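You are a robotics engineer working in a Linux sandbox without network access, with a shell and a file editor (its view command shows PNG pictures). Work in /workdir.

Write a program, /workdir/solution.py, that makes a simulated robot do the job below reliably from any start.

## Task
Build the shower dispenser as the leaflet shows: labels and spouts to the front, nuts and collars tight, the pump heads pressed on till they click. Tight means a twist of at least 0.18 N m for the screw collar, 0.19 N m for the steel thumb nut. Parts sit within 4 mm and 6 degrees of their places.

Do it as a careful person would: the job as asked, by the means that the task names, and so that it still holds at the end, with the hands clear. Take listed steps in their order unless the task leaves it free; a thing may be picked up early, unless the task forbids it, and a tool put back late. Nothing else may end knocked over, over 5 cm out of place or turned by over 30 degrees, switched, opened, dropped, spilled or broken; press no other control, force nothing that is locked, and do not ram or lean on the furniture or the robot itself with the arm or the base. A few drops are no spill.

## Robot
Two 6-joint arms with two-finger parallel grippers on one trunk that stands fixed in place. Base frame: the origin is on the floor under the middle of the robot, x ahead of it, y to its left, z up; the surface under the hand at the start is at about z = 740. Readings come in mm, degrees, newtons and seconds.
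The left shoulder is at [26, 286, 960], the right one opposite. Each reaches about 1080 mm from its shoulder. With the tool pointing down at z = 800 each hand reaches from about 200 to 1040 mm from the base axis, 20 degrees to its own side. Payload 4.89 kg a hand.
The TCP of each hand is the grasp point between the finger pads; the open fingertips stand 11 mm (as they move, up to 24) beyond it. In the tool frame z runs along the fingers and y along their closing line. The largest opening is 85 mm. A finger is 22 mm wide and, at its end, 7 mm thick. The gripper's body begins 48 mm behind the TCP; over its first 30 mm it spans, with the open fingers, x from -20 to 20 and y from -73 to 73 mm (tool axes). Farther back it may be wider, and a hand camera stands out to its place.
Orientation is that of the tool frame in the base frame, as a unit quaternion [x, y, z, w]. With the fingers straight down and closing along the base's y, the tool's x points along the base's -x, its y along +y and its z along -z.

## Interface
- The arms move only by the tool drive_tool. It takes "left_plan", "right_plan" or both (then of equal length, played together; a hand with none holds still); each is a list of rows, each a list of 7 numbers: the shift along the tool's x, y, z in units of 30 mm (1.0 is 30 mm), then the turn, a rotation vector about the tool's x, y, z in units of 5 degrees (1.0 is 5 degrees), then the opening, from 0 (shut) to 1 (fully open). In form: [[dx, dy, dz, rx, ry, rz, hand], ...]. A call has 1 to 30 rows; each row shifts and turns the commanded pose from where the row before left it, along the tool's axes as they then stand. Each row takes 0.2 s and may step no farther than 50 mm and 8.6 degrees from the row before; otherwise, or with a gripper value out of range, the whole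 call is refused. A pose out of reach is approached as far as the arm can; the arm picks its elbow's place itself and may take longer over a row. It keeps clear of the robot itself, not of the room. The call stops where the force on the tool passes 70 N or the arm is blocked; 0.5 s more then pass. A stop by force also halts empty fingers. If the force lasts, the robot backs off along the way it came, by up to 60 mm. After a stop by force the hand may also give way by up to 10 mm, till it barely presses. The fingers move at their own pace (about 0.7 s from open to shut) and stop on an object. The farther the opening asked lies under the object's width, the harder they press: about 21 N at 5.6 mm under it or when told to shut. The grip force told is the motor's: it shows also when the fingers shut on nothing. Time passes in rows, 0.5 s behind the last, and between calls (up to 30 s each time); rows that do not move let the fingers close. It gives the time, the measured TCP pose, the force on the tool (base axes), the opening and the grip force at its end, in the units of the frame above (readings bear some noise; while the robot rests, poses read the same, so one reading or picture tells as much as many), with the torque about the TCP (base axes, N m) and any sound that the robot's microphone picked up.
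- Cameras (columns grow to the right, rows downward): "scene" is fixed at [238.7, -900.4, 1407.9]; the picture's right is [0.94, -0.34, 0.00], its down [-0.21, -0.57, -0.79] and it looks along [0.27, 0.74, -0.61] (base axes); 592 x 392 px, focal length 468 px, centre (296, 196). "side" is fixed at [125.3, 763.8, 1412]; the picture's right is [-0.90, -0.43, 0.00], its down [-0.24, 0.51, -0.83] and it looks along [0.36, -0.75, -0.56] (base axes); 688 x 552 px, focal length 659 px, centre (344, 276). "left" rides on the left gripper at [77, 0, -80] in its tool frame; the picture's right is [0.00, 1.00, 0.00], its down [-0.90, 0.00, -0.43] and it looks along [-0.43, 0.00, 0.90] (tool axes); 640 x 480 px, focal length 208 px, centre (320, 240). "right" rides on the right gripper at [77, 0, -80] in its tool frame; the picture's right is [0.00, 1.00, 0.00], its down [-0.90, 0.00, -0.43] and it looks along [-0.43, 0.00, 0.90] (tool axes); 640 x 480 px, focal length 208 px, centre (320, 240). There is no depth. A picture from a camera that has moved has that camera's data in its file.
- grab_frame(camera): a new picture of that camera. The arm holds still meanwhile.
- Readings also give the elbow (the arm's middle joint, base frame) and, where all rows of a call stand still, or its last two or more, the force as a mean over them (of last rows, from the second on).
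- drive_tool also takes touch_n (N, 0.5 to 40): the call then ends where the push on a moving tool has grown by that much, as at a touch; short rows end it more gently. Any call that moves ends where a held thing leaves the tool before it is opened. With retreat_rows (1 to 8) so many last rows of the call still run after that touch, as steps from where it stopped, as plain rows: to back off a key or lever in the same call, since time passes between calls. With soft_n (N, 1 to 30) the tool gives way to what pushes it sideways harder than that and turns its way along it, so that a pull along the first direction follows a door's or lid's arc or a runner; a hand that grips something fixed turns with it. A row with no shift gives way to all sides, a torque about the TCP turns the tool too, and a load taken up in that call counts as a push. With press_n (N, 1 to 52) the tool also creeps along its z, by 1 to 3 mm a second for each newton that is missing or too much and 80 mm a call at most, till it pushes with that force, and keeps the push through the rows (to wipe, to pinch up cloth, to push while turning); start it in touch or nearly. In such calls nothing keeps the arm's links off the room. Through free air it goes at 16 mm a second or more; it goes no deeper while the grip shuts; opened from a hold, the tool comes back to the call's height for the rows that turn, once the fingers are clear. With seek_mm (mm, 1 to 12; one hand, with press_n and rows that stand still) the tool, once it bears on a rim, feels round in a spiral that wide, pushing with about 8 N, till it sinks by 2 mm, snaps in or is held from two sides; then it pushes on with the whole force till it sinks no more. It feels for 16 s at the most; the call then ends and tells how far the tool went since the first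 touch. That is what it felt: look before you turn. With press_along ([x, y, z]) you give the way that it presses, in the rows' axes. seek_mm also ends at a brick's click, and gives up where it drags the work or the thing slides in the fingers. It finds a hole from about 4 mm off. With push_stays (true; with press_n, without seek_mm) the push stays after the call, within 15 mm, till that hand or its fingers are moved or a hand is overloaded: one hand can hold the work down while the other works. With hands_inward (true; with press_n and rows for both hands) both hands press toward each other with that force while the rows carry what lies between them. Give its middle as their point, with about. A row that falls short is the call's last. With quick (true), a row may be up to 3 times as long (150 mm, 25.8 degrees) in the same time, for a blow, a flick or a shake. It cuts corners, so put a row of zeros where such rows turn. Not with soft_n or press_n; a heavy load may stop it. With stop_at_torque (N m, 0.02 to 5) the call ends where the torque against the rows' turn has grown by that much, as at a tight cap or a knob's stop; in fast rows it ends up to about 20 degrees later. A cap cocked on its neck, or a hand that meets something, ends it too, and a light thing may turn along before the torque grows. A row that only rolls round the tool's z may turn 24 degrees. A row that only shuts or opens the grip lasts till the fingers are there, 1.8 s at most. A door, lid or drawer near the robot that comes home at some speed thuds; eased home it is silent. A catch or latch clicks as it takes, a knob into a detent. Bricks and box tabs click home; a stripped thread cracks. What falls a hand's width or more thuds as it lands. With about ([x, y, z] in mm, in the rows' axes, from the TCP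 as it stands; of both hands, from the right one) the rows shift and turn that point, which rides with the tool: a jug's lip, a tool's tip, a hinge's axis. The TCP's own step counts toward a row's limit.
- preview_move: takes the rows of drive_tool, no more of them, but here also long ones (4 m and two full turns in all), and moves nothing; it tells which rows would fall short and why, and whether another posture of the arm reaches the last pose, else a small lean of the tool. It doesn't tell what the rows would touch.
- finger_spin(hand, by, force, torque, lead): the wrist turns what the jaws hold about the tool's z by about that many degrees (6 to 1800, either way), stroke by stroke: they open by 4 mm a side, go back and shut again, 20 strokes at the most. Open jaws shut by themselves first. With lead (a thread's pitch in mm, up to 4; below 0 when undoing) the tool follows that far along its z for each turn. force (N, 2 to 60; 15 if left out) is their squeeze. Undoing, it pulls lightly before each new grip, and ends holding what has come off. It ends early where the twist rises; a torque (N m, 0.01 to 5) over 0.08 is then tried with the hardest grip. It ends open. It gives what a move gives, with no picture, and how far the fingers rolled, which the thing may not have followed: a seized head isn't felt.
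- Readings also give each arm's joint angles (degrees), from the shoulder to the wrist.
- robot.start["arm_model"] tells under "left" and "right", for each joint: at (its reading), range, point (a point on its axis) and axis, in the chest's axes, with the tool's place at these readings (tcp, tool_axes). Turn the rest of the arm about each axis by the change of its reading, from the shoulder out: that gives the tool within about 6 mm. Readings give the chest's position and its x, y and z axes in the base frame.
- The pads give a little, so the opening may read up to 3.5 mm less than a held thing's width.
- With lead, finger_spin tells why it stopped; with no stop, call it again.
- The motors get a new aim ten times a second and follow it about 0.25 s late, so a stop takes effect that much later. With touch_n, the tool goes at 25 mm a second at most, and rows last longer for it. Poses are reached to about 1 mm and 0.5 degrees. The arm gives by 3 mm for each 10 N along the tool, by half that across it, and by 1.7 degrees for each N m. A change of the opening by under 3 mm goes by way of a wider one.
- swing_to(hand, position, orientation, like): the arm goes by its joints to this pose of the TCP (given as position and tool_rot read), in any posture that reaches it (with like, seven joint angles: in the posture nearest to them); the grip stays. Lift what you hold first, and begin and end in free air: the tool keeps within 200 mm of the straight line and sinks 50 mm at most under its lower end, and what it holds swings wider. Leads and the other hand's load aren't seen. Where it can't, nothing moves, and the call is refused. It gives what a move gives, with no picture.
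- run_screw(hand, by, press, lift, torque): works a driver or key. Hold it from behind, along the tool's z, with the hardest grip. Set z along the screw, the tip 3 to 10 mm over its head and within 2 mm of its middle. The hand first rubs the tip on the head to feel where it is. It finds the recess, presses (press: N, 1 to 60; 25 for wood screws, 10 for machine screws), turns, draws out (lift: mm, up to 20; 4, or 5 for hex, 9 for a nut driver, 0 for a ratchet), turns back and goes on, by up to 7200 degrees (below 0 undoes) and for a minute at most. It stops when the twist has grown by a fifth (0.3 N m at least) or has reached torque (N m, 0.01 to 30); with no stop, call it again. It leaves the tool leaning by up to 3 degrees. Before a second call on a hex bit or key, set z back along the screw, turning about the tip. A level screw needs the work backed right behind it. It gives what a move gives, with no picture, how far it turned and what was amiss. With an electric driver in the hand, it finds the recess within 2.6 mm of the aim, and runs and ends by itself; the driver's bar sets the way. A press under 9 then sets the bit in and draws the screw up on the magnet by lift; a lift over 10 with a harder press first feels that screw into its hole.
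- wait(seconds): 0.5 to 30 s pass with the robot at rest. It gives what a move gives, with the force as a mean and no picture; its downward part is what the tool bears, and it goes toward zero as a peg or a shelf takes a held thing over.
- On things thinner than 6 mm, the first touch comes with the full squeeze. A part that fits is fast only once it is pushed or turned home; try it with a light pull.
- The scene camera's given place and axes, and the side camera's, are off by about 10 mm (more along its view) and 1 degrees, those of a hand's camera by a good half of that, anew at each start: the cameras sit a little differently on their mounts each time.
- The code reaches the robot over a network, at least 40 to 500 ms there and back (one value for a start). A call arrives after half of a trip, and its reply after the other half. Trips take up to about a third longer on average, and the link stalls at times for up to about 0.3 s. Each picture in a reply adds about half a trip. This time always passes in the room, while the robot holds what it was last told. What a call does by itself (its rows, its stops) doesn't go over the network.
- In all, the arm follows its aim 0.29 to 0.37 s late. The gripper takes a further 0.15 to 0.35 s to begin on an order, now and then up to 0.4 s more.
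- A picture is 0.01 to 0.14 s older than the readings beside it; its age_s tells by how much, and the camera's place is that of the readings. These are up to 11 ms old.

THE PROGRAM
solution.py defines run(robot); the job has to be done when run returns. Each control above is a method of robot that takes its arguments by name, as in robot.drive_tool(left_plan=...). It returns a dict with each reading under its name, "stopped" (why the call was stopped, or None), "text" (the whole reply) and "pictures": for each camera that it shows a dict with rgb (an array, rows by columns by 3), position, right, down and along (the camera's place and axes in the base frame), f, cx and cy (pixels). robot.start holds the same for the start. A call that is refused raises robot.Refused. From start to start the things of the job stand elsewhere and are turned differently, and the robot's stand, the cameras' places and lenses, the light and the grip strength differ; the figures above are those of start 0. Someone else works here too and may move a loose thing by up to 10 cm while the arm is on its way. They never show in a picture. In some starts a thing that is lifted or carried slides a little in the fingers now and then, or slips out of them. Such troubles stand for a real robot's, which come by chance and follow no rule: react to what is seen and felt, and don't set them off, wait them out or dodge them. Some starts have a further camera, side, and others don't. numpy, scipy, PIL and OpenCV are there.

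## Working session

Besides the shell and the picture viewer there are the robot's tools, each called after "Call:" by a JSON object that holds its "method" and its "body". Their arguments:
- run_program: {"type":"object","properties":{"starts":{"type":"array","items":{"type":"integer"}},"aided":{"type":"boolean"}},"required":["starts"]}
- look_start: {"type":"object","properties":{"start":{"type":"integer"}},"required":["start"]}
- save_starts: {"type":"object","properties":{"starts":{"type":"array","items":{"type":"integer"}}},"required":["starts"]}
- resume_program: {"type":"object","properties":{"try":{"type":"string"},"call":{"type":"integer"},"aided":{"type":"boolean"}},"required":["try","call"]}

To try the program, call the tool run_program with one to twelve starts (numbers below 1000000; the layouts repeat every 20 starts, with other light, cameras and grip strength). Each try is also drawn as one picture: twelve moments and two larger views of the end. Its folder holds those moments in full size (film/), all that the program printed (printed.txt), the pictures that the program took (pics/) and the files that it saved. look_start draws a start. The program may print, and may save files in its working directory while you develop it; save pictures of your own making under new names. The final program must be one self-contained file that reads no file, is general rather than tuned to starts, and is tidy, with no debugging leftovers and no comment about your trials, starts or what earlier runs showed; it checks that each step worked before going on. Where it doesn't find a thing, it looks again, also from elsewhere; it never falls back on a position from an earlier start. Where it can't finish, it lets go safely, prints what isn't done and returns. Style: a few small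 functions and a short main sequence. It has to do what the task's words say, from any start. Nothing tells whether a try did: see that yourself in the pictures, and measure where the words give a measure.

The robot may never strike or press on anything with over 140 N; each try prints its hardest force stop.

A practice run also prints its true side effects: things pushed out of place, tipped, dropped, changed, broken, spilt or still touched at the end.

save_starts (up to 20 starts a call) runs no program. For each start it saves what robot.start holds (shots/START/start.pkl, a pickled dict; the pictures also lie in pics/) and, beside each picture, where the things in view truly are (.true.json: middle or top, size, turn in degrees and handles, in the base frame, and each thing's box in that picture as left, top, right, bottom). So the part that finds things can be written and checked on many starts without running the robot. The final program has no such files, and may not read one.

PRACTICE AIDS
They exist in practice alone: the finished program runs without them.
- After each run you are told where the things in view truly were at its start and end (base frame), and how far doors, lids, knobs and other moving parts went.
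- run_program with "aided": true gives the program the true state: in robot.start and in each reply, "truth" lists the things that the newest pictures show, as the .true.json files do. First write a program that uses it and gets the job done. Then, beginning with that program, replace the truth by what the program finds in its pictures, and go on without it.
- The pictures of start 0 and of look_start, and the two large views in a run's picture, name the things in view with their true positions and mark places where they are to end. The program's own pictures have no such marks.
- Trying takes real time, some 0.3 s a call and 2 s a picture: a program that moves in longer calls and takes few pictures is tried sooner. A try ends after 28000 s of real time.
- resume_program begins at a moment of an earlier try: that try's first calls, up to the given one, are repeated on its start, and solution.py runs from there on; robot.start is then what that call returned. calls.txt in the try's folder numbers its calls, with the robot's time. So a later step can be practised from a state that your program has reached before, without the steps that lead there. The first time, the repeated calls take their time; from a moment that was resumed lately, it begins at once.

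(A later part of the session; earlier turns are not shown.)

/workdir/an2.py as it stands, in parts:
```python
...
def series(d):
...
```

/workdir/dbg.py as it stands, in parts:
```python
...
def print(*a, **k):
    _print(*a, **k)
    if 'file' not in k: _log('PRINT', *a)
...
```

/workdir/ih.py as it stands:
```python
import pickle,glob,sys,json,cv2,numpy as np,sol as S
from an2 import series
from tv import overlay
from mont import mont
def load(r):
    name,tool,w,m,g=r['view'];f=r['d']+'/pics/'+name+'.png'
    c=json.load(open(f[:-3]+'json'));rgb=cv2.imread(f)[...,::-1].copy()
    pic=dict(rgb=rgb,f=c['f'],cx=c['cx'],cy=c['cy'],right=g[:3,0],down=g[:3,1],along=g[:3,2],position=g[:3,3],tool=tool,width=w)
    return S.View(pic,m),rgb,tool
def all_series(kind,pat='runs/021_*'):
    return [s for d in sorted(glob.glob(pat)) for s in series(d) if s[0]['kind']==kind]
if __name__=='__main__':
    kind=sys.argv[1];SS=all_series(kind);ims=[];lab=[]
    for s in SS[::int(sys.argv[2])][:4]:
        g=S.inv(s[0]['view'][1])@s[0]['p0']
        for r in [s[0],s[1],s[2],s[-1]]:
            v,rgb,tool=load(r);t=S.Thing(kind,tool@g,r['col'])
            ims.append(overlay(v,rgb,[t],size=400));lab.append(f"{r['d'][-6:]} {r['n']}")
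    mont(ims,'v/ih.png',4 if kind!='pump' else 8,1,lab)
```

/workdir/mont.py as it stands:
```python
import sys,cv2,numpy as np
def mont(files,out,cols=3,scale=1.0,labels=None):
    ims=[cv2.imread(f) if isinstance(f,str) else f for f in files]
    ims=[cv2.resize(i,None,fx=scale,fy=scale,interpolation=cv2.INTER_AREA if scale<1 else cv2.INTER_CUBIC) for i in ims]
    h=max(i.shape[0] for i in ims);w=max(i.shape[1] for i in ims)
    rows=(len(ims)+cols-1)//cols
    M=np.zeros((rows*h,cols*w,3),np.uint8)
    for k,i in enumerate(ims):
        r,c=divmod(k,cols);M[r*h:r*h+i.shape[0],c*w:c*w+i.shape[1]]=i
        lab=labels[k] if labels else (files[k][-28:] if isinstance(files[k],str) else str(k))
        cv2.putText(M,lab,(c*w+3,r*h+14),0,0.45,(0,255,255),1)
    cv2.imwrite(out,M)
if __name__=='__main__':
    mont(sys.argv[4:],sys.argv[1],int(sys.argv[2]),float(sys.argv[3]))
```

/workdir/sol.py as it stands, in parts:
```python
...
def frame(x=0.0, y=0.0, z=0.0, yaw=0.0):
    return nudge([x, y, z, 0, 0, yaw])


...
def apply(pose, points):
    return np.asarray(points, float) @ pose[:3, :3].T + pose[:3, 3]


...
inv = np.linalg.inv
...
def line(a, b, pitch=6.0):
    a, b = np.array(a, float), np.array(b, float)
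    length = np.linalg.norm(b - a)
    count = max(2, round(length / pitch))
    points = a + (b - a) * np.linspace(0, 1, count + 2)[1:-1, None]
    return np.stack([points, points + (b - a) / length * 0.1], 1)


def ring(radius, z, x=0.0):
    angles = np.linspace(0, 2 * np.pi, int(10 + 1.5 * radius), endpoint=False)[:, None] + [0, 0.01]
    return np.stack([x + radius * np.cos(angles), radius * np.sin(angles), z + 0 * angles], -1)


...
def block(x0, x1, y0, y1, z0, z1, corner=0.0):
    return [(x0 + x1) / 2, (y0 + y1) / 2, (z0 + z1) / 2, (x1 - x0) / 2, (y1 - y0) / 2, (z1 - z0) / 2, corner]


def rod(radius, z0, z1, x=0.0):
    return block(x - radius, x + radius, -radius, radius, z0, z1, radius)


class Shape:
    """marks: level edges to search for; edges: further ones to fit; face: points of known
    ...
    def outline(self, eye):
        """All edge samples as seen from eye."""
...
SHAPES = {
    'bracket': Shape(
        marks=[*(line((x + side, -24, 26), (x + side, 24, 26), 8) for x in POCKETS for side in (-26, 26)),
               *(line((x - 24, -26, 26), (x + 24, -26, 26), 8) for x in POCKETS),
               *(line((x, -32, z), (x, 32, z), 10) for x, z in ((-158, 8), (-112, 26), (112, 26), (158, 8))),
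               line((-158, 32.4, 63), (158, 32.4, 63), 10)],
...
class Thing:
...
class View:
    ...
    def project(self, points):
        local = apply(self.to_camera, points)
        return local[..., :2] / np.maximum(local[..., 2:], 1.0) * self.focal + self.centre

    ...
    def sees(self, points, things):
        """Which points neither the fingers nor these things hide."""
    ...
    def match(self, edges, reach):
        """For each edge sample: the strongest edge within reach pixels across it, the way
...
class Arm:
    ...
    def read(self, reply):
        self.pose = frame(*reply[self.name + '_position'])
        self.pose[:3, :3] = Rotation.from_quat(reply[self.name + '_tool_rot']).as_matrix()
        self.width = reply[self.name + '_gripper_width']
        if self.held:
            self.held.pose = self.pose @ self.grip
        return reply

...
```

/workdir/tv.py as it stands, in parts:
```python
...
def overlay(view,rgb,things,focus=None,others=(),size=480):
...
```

```bash
cd /workdir; ls runs/021_start0/ runs/021_start0/pics | head -120 | tr '\n' ' '; ls runs/021_start0/pics | wc -l; du -sh runs/021_start0; python - <<'E'
import pickle
s=pickle.load(open('runs/021_start0/snaps.pkl','rb'))
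print(sorted({v[0] for r in s for v in r[8]}))
E
```

```text
runs/021_start0/: calls.txt film film.png log.txt pics printed.txt snaps.pkl solution.py  runs/021_start0/pics: 000_left.json 000_left.png 000_right.json 000_right.png 000_scene.json 000_scene.png 000_side.json 000_side.png 006_right.json 006_right.png 009_right.json 009_right.png 013_right.json 013_right.png 016_right.json 016_right.png 019_right.json 019_right.png 021_right.json 021_right.png 024_right.json 024_right.png 026_right.json 026_right.png 032_left.json 032_left.png 036_left.json 036_left.png 040_left.json 040_left.png 044_left.json 044_left.png 047_left.json 047_left.png 049_left.json 049_left.png 052_left.json 052_left.png 056_left.json 056_left.png 059_left.json 059_left.png 061_left.json 061_left.png 068_left.json 068_left.png 070_left.json 070_left.png 075_left.json 075_left.png 078_left.json 078_left.png 081_left.json 081_left.png 096_left.json 096_left.png 098_left.json 098_left.png 111_left.json 111_left.png 113_left.json 113_left.png 117_left.json 117_left.png 120_left.json 120_left.png 123_left.json 123_left.png 133_left.json 133_left.png 135_left.json 135_left.png 144_left.json 144_left.png 146_left.json 146_left.png 151_left.json 151_left.png 153_left.json 153_left.png 156_left.json 156_left.png 172_right.json 172_right.png 174_right.json 174_right.png 186_right.json 186_right.png 188_right.json 188_right.png 193_right.json 193_right.png 195_right.json 195_right.png 199_right.json 199_right.png 206_right.json 206_right.png 208_right.json 208_right.png 222_right.json 222_right.png 224_right.json 224_right.png 230_right.json 230_right.png 232_right.json 232_right.png 236_right.json 236
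46M	runs/021_start0
['005_right', '008_right', '011_right', '014_right', '027_left', '030_left', '034_left', '037_left', '048_left', '050_left', '056_left', '058_left', '062_left', '064_left', '067_left', '080_left', '082_left', '093_left', '095_left', '099_left', '101_left', '104_left', '113_left', '115_left', '123_left', '125_left', '129_left', '131_left', '134_left', '148_right', '150_right', '161_right', '163_right', '167_right', '169_right', '173_right', '179_right', '181_right', '194_right', '196_right', '201_right', '203_right', '207_right', '220_right', '222_right', '234_right', '236_right', '240_right', '242_right', '247_right', '256_right', '258_right', '268_right', '270_right', '274_right', '276_right', '279_right', '291_right', '293_right', '300_right', '302_right', '306_right', '308_right', '311_right', '323_left', '325_left', '335_left', '337_left', '342_left', '344_left', '347_left', '354_left', '356_left', '364_left', '366_left', '371_left', '373_left', '377_left', '384_left', '386_left', '398_left', '400_left', '405_left', '407_left', '411_left', '420_left', '422_left', '429_left', '431_left', '435_left', '437_left', '441_left', '451_left', '453_left', '458_left', '460_left', '473_left', '475_left', '486_left', '488_left', '492_left', '494_left', '498_left']
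```

```bash
cd /workdir; head -14 runs/021_start0/calls.txt | cut -c1-200; cat runs/021_start0/pics/006_right.json; wc -l runs/021_start0/calls.txt; grep -n grab runs/021_start0/calls.txt | head -8
```

```text
1 2.8 s drive_tool
2 3.7 s drive_tool
3 5.2 s drive_tool
4 6.1 s drive_tool
5 6.2 s grab_frame
6 8.0 s drive_tool
7 8.9 s drive_tool
8 9.0 s grab_frame
9 11.3 s drive_tool
10 12.2 s drive_tool
11 12.3 s grab_frame
12 14.2 s drive_tool
13 15.2 s drive_tool
14 15.2 s grab_frame
{"position": [421.6, -419.6, 1139.4], "right": [-0.0009, 1.0, 0.0001], "down": [0.9025, 0.0008, 0.4308], "along": [0.4308, 0.0005, -0.9025], "f": 208.3, "cx": 320.0, "cy": 240.0, "age_s": 0.035}513 runs/021_start0/calls.txt
5:5 6.2 s grab_frame
8:8 9.0 s grab_frame
11:11 12.3 s grab_frame
14:14 15.2 s grab_frame
16:16 19.5 s grab_frame
18:18 22.8 s grab_frame
20:20 28.2 s grab_frame
22:22 31.3 s grab_frame
```

```bash
cd /workdir; python - <<'E'
import re
s=open('ih.py').read()
s=s.replace("""def load(r):
    name,tool,w,m,g=r['view'];f=r['d']+'/pics/'+name+'.png'
""","""import functools
@functools.cache
def picmap(d):
    calls=[int(l.split()[0]) for l in open(d+'/calls.txt') if 'grab_frame' in l]
    fs=[f for f in sorted(glob.glob(d+'/pics/*.png'),key=lambda f:int(f.split('/')[-1].split('_')[0])) if not f.split('/')[-1].startswith('000')]
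    assert len(fs)==len(calls),(len(fs),len(calls))
    return dict(zip(calls,fs))
def load(r):
    name,tool,w,m,g=r['view'];f=picmap(r['d'])[int(name.split('_')[0])]
""")
open('ih.py','w').write(s)
E
export OMP_NUM_THREADS=1 OPENBLAS_NUM_THREADS=1; python ih.py pump 6; cp v/ih.png v/ih_pump.png; python ih.py head 6; cp v/ih.png v/ih_head.png
```

```text
(no output)
```

View /workdir/v/ih_pump.png

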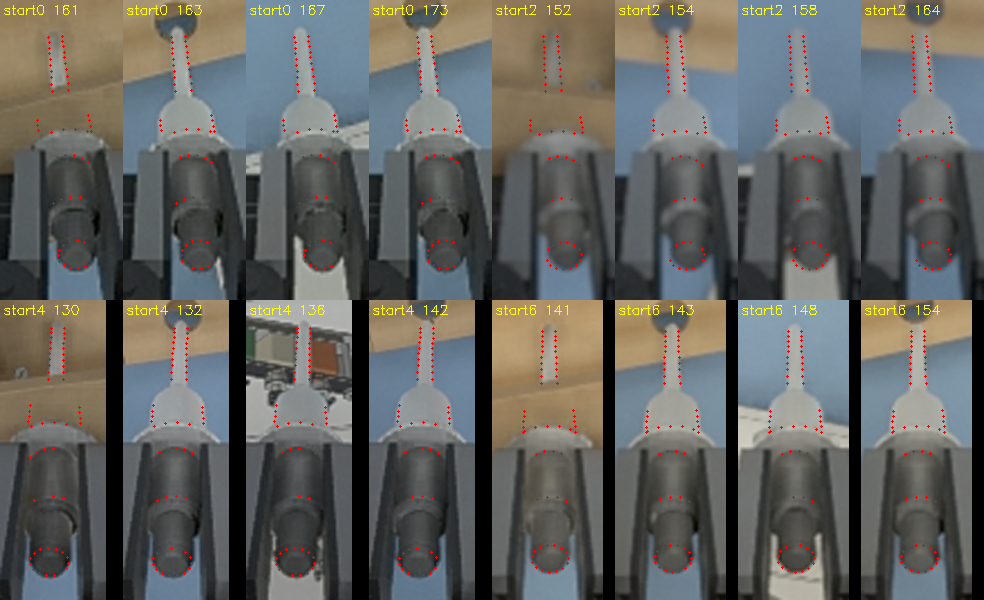

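View /workdir/v/ih_head.png

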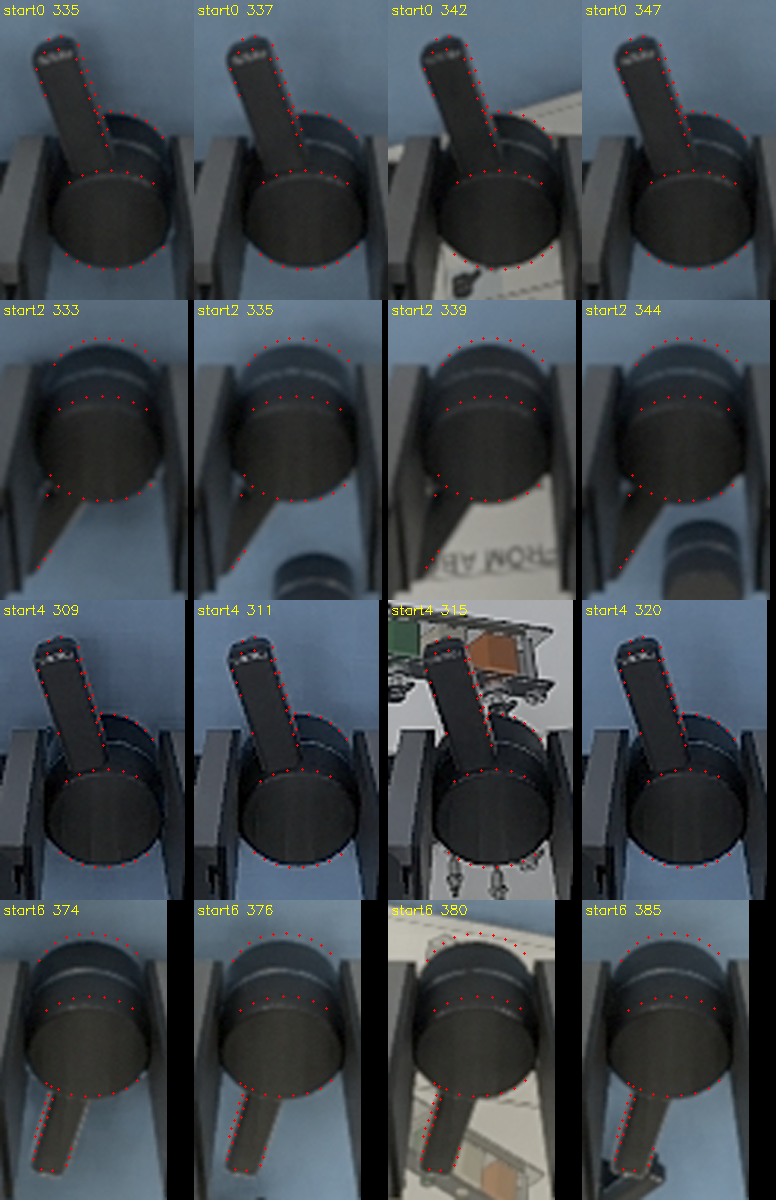

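```bash
cd /workdir; cat > ih2.py <<'E'
from ih import *
ims=[];lab=[]
for d,n in (('2',333),('2',362),('7',246),('7',280),('5',146)):
    s=[s for s in series('runs/021_start'+d) if s[0]['n']==n][0];g=S.inv(s[0]['view'][1])@s[0]['p0']
    for r in (s[1],s[2],s[-1]):
        v,rgb,tool=load(r);t=S.Thing(r['kind'],tool@g,r['col'])
        ims.append(overlay(v,rgb,[t],size=400));lab.append(f"{d} {r['n']} {r['rel'].round(1)}")
        print(d,r['n'],r['rel'].round(1),r['t'],tool[:3,3].round(1))
mont(ims,'v/ih.png',6,1,lab)
E
python ih2.py
```

```text
2 335 [-10.4  -5.3  16.6] {'name': 'pump head', 'centre': [513.0, 297.0, 772.0], 'size': [25.0, 48.0, 20.0], 'yaw': 48.0, 'tilt': 0, 'foot_top_z': [762.0, 782.0]} [504.  304.4 788.6]
2 339 [-8.9 -5.  14.7] {'name': 'pump head', 'centre': [700.0, -85.0, 935.0], 'size': [25.0, 48.0, 20.0], 'yaw': 50.0, 'tilt': 1, 'foot_top_z': [925.0, 945.0]} [692.3 -78.3 949.7]
2 344 [-9.2 -5.  14.6] {'name': 'pump head', 'centre': [512.0, 297.0, 786.0], 'size': [25.0, 48.0, 20.0], 'yaw': 49.0, 'tilt': 1, 'foot_top_z': [775.0, 796.0]} [504.1 303.9 800.6]
2 364 [-10.2  -5.6  15.3] {'name': 'pump head', 'centre': [590.0, 283.0, 773.0], 'size': [25.0, 48.0, 20.0], 'yaw': 48.0, 'tilt': 1, 'foot_top_z': [763.0, 783.0]} [581.3 290.5 788.4]
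2 368 [-9.2 -5.8 12.9] {'name': 'pump head', 'centre': [701.0, -84.0, 937.0], 'size': [25.0, 48.0, 20.0], 'yaw': 50.0, 'tilt': 1, 'foot_top_z': [927.0, 947.0]} [693.1 -76.4 949.9]
2 373 [-9.2 -5.  13.2] {'name': 'pump head', 'centre': [591.0, 284.0, 789.0], 'size': [25.0, 48.0, 20.0], 'yaw': 50.0, 'tilt': 0, 'foot_top_z': [779.0, 799.0]} [583.2 290.9 802.2]
7 248 [-1.2 -0.4 17.3] {'name': 'screw collar', 'centre': [491.0, -183.0, 805.0], 'size': [33.0, 33.0, 18.0], 'yaw': -90.0, 'tilt': 0, 'foot_top_z': [796.0, 814.0]} [ 489.8 -182.8  822.3]
7 252 [-0.8  0.5 17.2] {'name': 'screw collar', 'centre': [710.0, 8.0, 933.0], 'size': [33.0, 33.0, 18.0], 'yaw': -108.0, 'tilt': 0, 'foot_top_z': [924.0, 943.0]} [709.2   7.5 950.2]
7 257 [-1.1 -0.3 13.8] {'name': 'screw collar', 'centre': [490.0, -182.0, 821.0], 'size': [33.0, 33.0, 18.0], 'yaw': -96.0, 'tilt': 0, 'foot_top_z': [812.0, 830.0]} [ 488.9 -181.9  834.8]
7 282 [-0.4  0.4 16.3] {'name': 'screw collar', 'centre': [464.0, -350.0, 806.0], 'size': [33.0, 33.0, 18.0], 'yaw': -79.0, 'tilt': 0, 'foot_top_z': [797.0, 815.0]} [ 463.6 -350.3  822.3]
7 286 [-0.   0.3 13.7] {'name': 'screw collar', 'centre': [709.0, 7.0, 936.0], 'size': [33.0, 33.0, 18.0], 'yaw': -78.0, 'tilt': 0, 'foot_top_z': [927.0, 945.0]} [709.    6.7 949.7]
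7 291 [-0.3 -0.2 14.1] {'name': 'screw collar', 'centre': [464.0, -351.0, 819.0], 'size': [33.0, 33.0, 18.0], 'yaw': -82.0, 'tilt': 0, 'foot_top_z': [810.0, 828.0]} [ 463.8 -350.8  833.1]
5 148 [-0.4 -0.5 60.4] {'name': 'pump', 'centre': [700.0, -141.0, 914.0], 'size': [24.0, 24.0, 122.0], 'yaw': -90.0, 'tilt': 0, 'foot_top_z': [853.0, 975.0]} [ 699.7 -140.5  974.4]
5 152 [ 0.7  0.5 62.9] {'name': 'pump', 'centre': [554.0, 146.0, 887.0], 'size': [24.0, 24.0, 122.0], 'yaw': 79.0, 'tilt': 0, 'foot_top_z': [826.0, 948.0]} [553.4 146.5 949.9]
5 159 [-0.5  0.  62.2] {'name': 'pump', 'centre': [701.0, -140.0, 925.0], 'size': [24.0, 24.0, 122.0], 'yaw': -94.0, 'tilt': 0, 'foot_top_z': [864.0, 986.0]} [ 700.7 -140.4  987.2]
```

View /workdir/v/ih.png

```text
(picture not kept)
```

```bash
cd /workdir; cat > ih3.py <<'E'
from ih import *
# big averaged pictures of held parts
ims=[]
for kind,idx in (('pump',(0,7,12,18)),('head',(0,4,9,13))):
    SS=all_series(kind)
    for i in idx:
        s=SS[i];r=s[2] if kind=='pump' else s[1];v,rgb,tool=load(r);g=S.inv(s[0]['view'][1])@s[0]['p0'];P=tool@g
        U=v.project(S.apply(P,S.SHAPES[kind].outline([1e3,0,0])[:,0]));a=(U.min(0)-10).astype(int);b=(U.max(0)+10).astype(int)
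        im=cv2.resize((255*(rgb[a[1]:b[1],a[0]:b[0],::-1]/255)**.6).astype(np.uint8),None,fx=6,fy=6,interpolation=cv2.INTER_CUBIC)
        if kind=='pump':
            for rad,z in ((2.5,0),(7,65),(7,55),(12,93),(12,95)):
                for q in v.project(S.apply(P,S.ring(rad,z)[:,0])): cv2.circle(im,tuple(((q-a+.5)*6).astype(int).tolist()),1,(0,0,255) if z!=55 else (0,255,0),-1)
        ims.append(im)
mont(ims,'v/ih.png',8,1,['']*8)
E
python ih3.py
```

```text
(no output)
```

View /workdir/v/ih.png

```text
read_image /workdir/v/ih.png failed: ret.returncode=1, ret.stderr=b'convert: the picture is 4416x792 pixels; each side may be at most 4096\n'
```

```bash
cd /workdir; sed -i "s/mont(ims,'v\/ih.png',8,1,\[''\]\*8)/mont(ims[:4],'v\/ih.png',4,1,['']*8);mont(ims[4:],'v\/ih2.png',4,.7,['']*8)/" ih3.py; python ih3.py
```

```text
(no output)
```

View /workdir/v/ih.png

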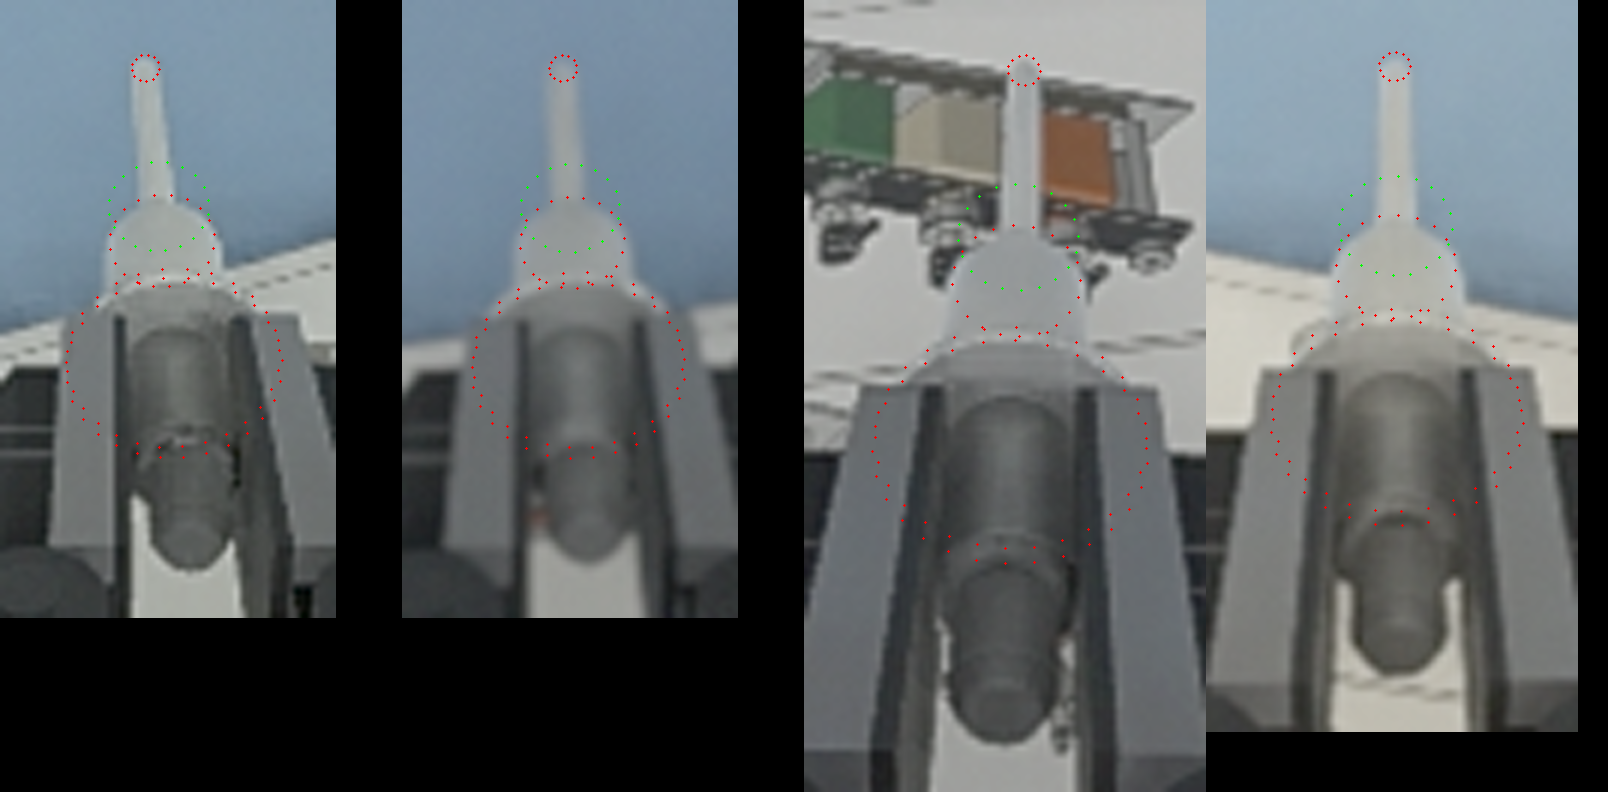

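View /workdir/v/ih2.png

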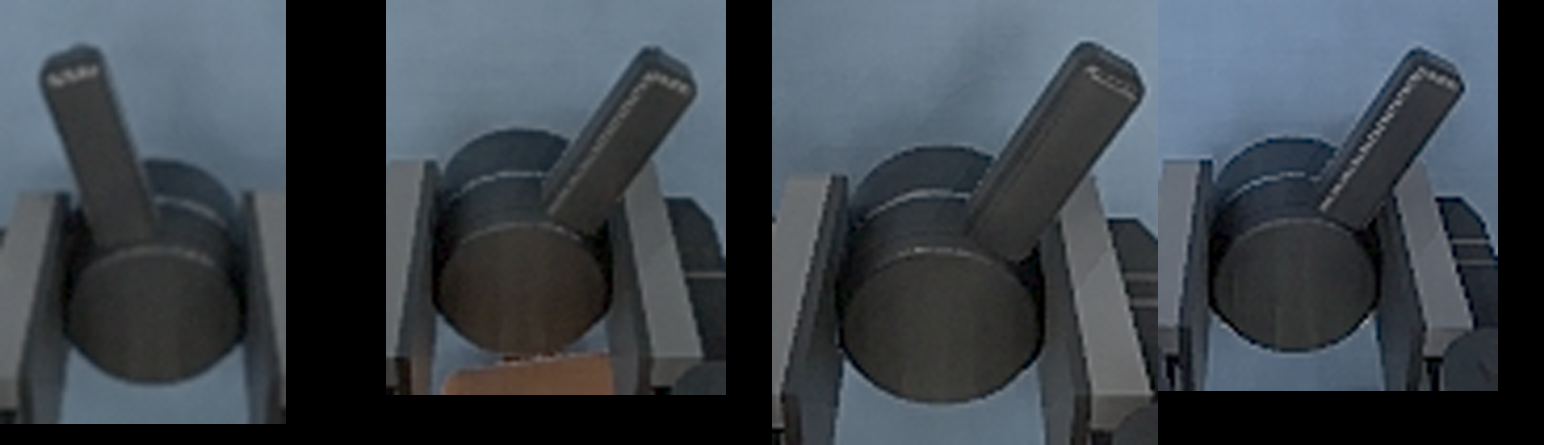

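```bash
cd /workdir; cat > ih4.py <<'E'
from ih import *
from scipy.optimize import least_squares
from sol import ring,rect,line,rod,block,dots,Shape
def truepose(r,tool):
    t=r['t'];k=r['kind'];P=S.frame(*t['centre'][:2],t['centre'][2]-S.SHAPES[k].height/2-(.35 if k=='pump' else 0),t['yaw'])
    if k=='head': P=P@S.frame(0,11.7)
    if k=='bracket': P=P@S.frame(0,-2)
    return P
def data(kind):
    D=[]
    for s in all_series(kind):
        if np.abs([r['rel']-s[0]['rel'] for r in s]).max()>1.5 or len(s)<4: continue
        G=[S.inv(r['view'][1])@truepose(r,r['view'][1]) for r in s];g=G[0].copy();g[:3,3]=np.mean([x[:3,3] for x in G],0);g[1,3]=0
        for r in s[1:]:
            if r is s[3] and len(s)==5: continue
            v,rgb,tool=load(r);D.append((v,tool@g,r))
    return D
def calib(kind,make,p0,D):
    p=np.array(list(p0.values()),float);names=list(p0)
    for it,reach in enumerate((2.5,2,1.5,1.5)):
        sh=make(**dict(zip(names,p)));pairs=[]
        for v,P,r in D:
            t=S.Thing(kind,P);t.shape=sh;eye=S.apply(S.inv(P),v.eye);E=sh.outline(eye);vis=np.nonzero(v.sees(S.apply(P,E[:,0]),[t]))[0]
            at,ac,f=v.match(S.apply(P,E[vis]),reach);pairs.append((v,P,eye,vis[f],at[f],ac[f],len(E),vis))
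        def res(x):
            sh=make(**dict(zip(names,x)));o=[]
            for v,P,eye,i,at,ac,n,_ in pairs:
                E=sh.outline(eye);assert len(E)==n
                o.append(((v.project(S.apply(P,E[i,0]))-at)*ac).sum(1))
            return np.concatenate(o+[(x-list(p0.values()))*2])
        R=least_squares(res,p,loss='cauchy',f_scale=.6,max_nfev=8);p=R.x
    print(kind,dict(zip(names,p.round(2).tolist())),'inl',(abs(R.fun)<.7).sum()/sum(len(x[-1]) for x in pairs))
def rg(r,z,n):
    a=np.linspace(0,2*np.pi,n,endpoint=False)[:,None]+[0,.01];return np.stack([r*np.cos(a),r*np.sin(a),z+0*a],-1)
def ln(a,b,n): return line(a,b,np.linalg.norm(np.subtract(b,a))/n)
def head(r1,z1,r0,z0,w,L,zt,zb):
    sp=lambda z:[ln((-w,-13,z),(-w,-L,z),8),ln((-w,-L,z),(w,-L,z),2),ln((w,-L,z),(w,-13,z),8)]
    return Shape(marks=[rg(r1,z1,27),*sp(zt)],edges=[rg(r0,z0,27),*sp(zb)],face=[],solids=[block(-w,w,-L,0,zb,zt),rod(min(r0,r1),z0,z1)])
def pump(zt,rt,rb,zb,rb2,rf,zf,r6,z6,r3,z3):
    return Shape(marks=[rg(rf,zf,28),rg(r3,z3,15)],edges=[rg(6,95,19),rg(r6,z6,19),rg(2.4,zt,13),rg(rb2,zb,20)],face=[],solids=[rod(12,93.8,94.2),rod(3.4,118,121.3)],
      flanks=[rod(rt,2,62),rod(rb,68,93),rod(r6,95,110.6),rod(4.2,111,118)])
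if __name__=='__main__':
    calib('head',head,dict(r1=11.7,z1=20,r0=12,z0=0,w=3.5,L=35.6,zt=18.5,zb=13),data('head'))
    calib('pump',pump,dict(zt=1,rt=2.5,rb=7,zb=66,rb2=6.8,rf=12.2,zf=94,r6=5.8,z6=110.6,r3=3.45,z3=121.3),data('pump'))
E
export OMP_NUM_THREADS=1 OPENBLAS_NUM_THREADS=1; time python ih4.py
```

```text
head {'r1': 11.41, 'z1': 19.28, 'r0': 12.13, 'z0': 0.34, 'w': 3.74, 'L': 35.48, 'zt': 17.44, 'zb': 13.04} inl 0.6584673604541155
pump {'zt': 2.61, 'rt': 2.42, 'rb': 7.6, 'zb': 67.5, 'rb2': 7.48, 'rf': 11.62, 'zf': 94.15, 'r6': 5.88, 'z6': 110.52, 'r3': 3.11, 'z3': 121.54} inl 0.6546514137707748
real	0m31.999s
user	0m28.997s
sys	0m1.834s
```

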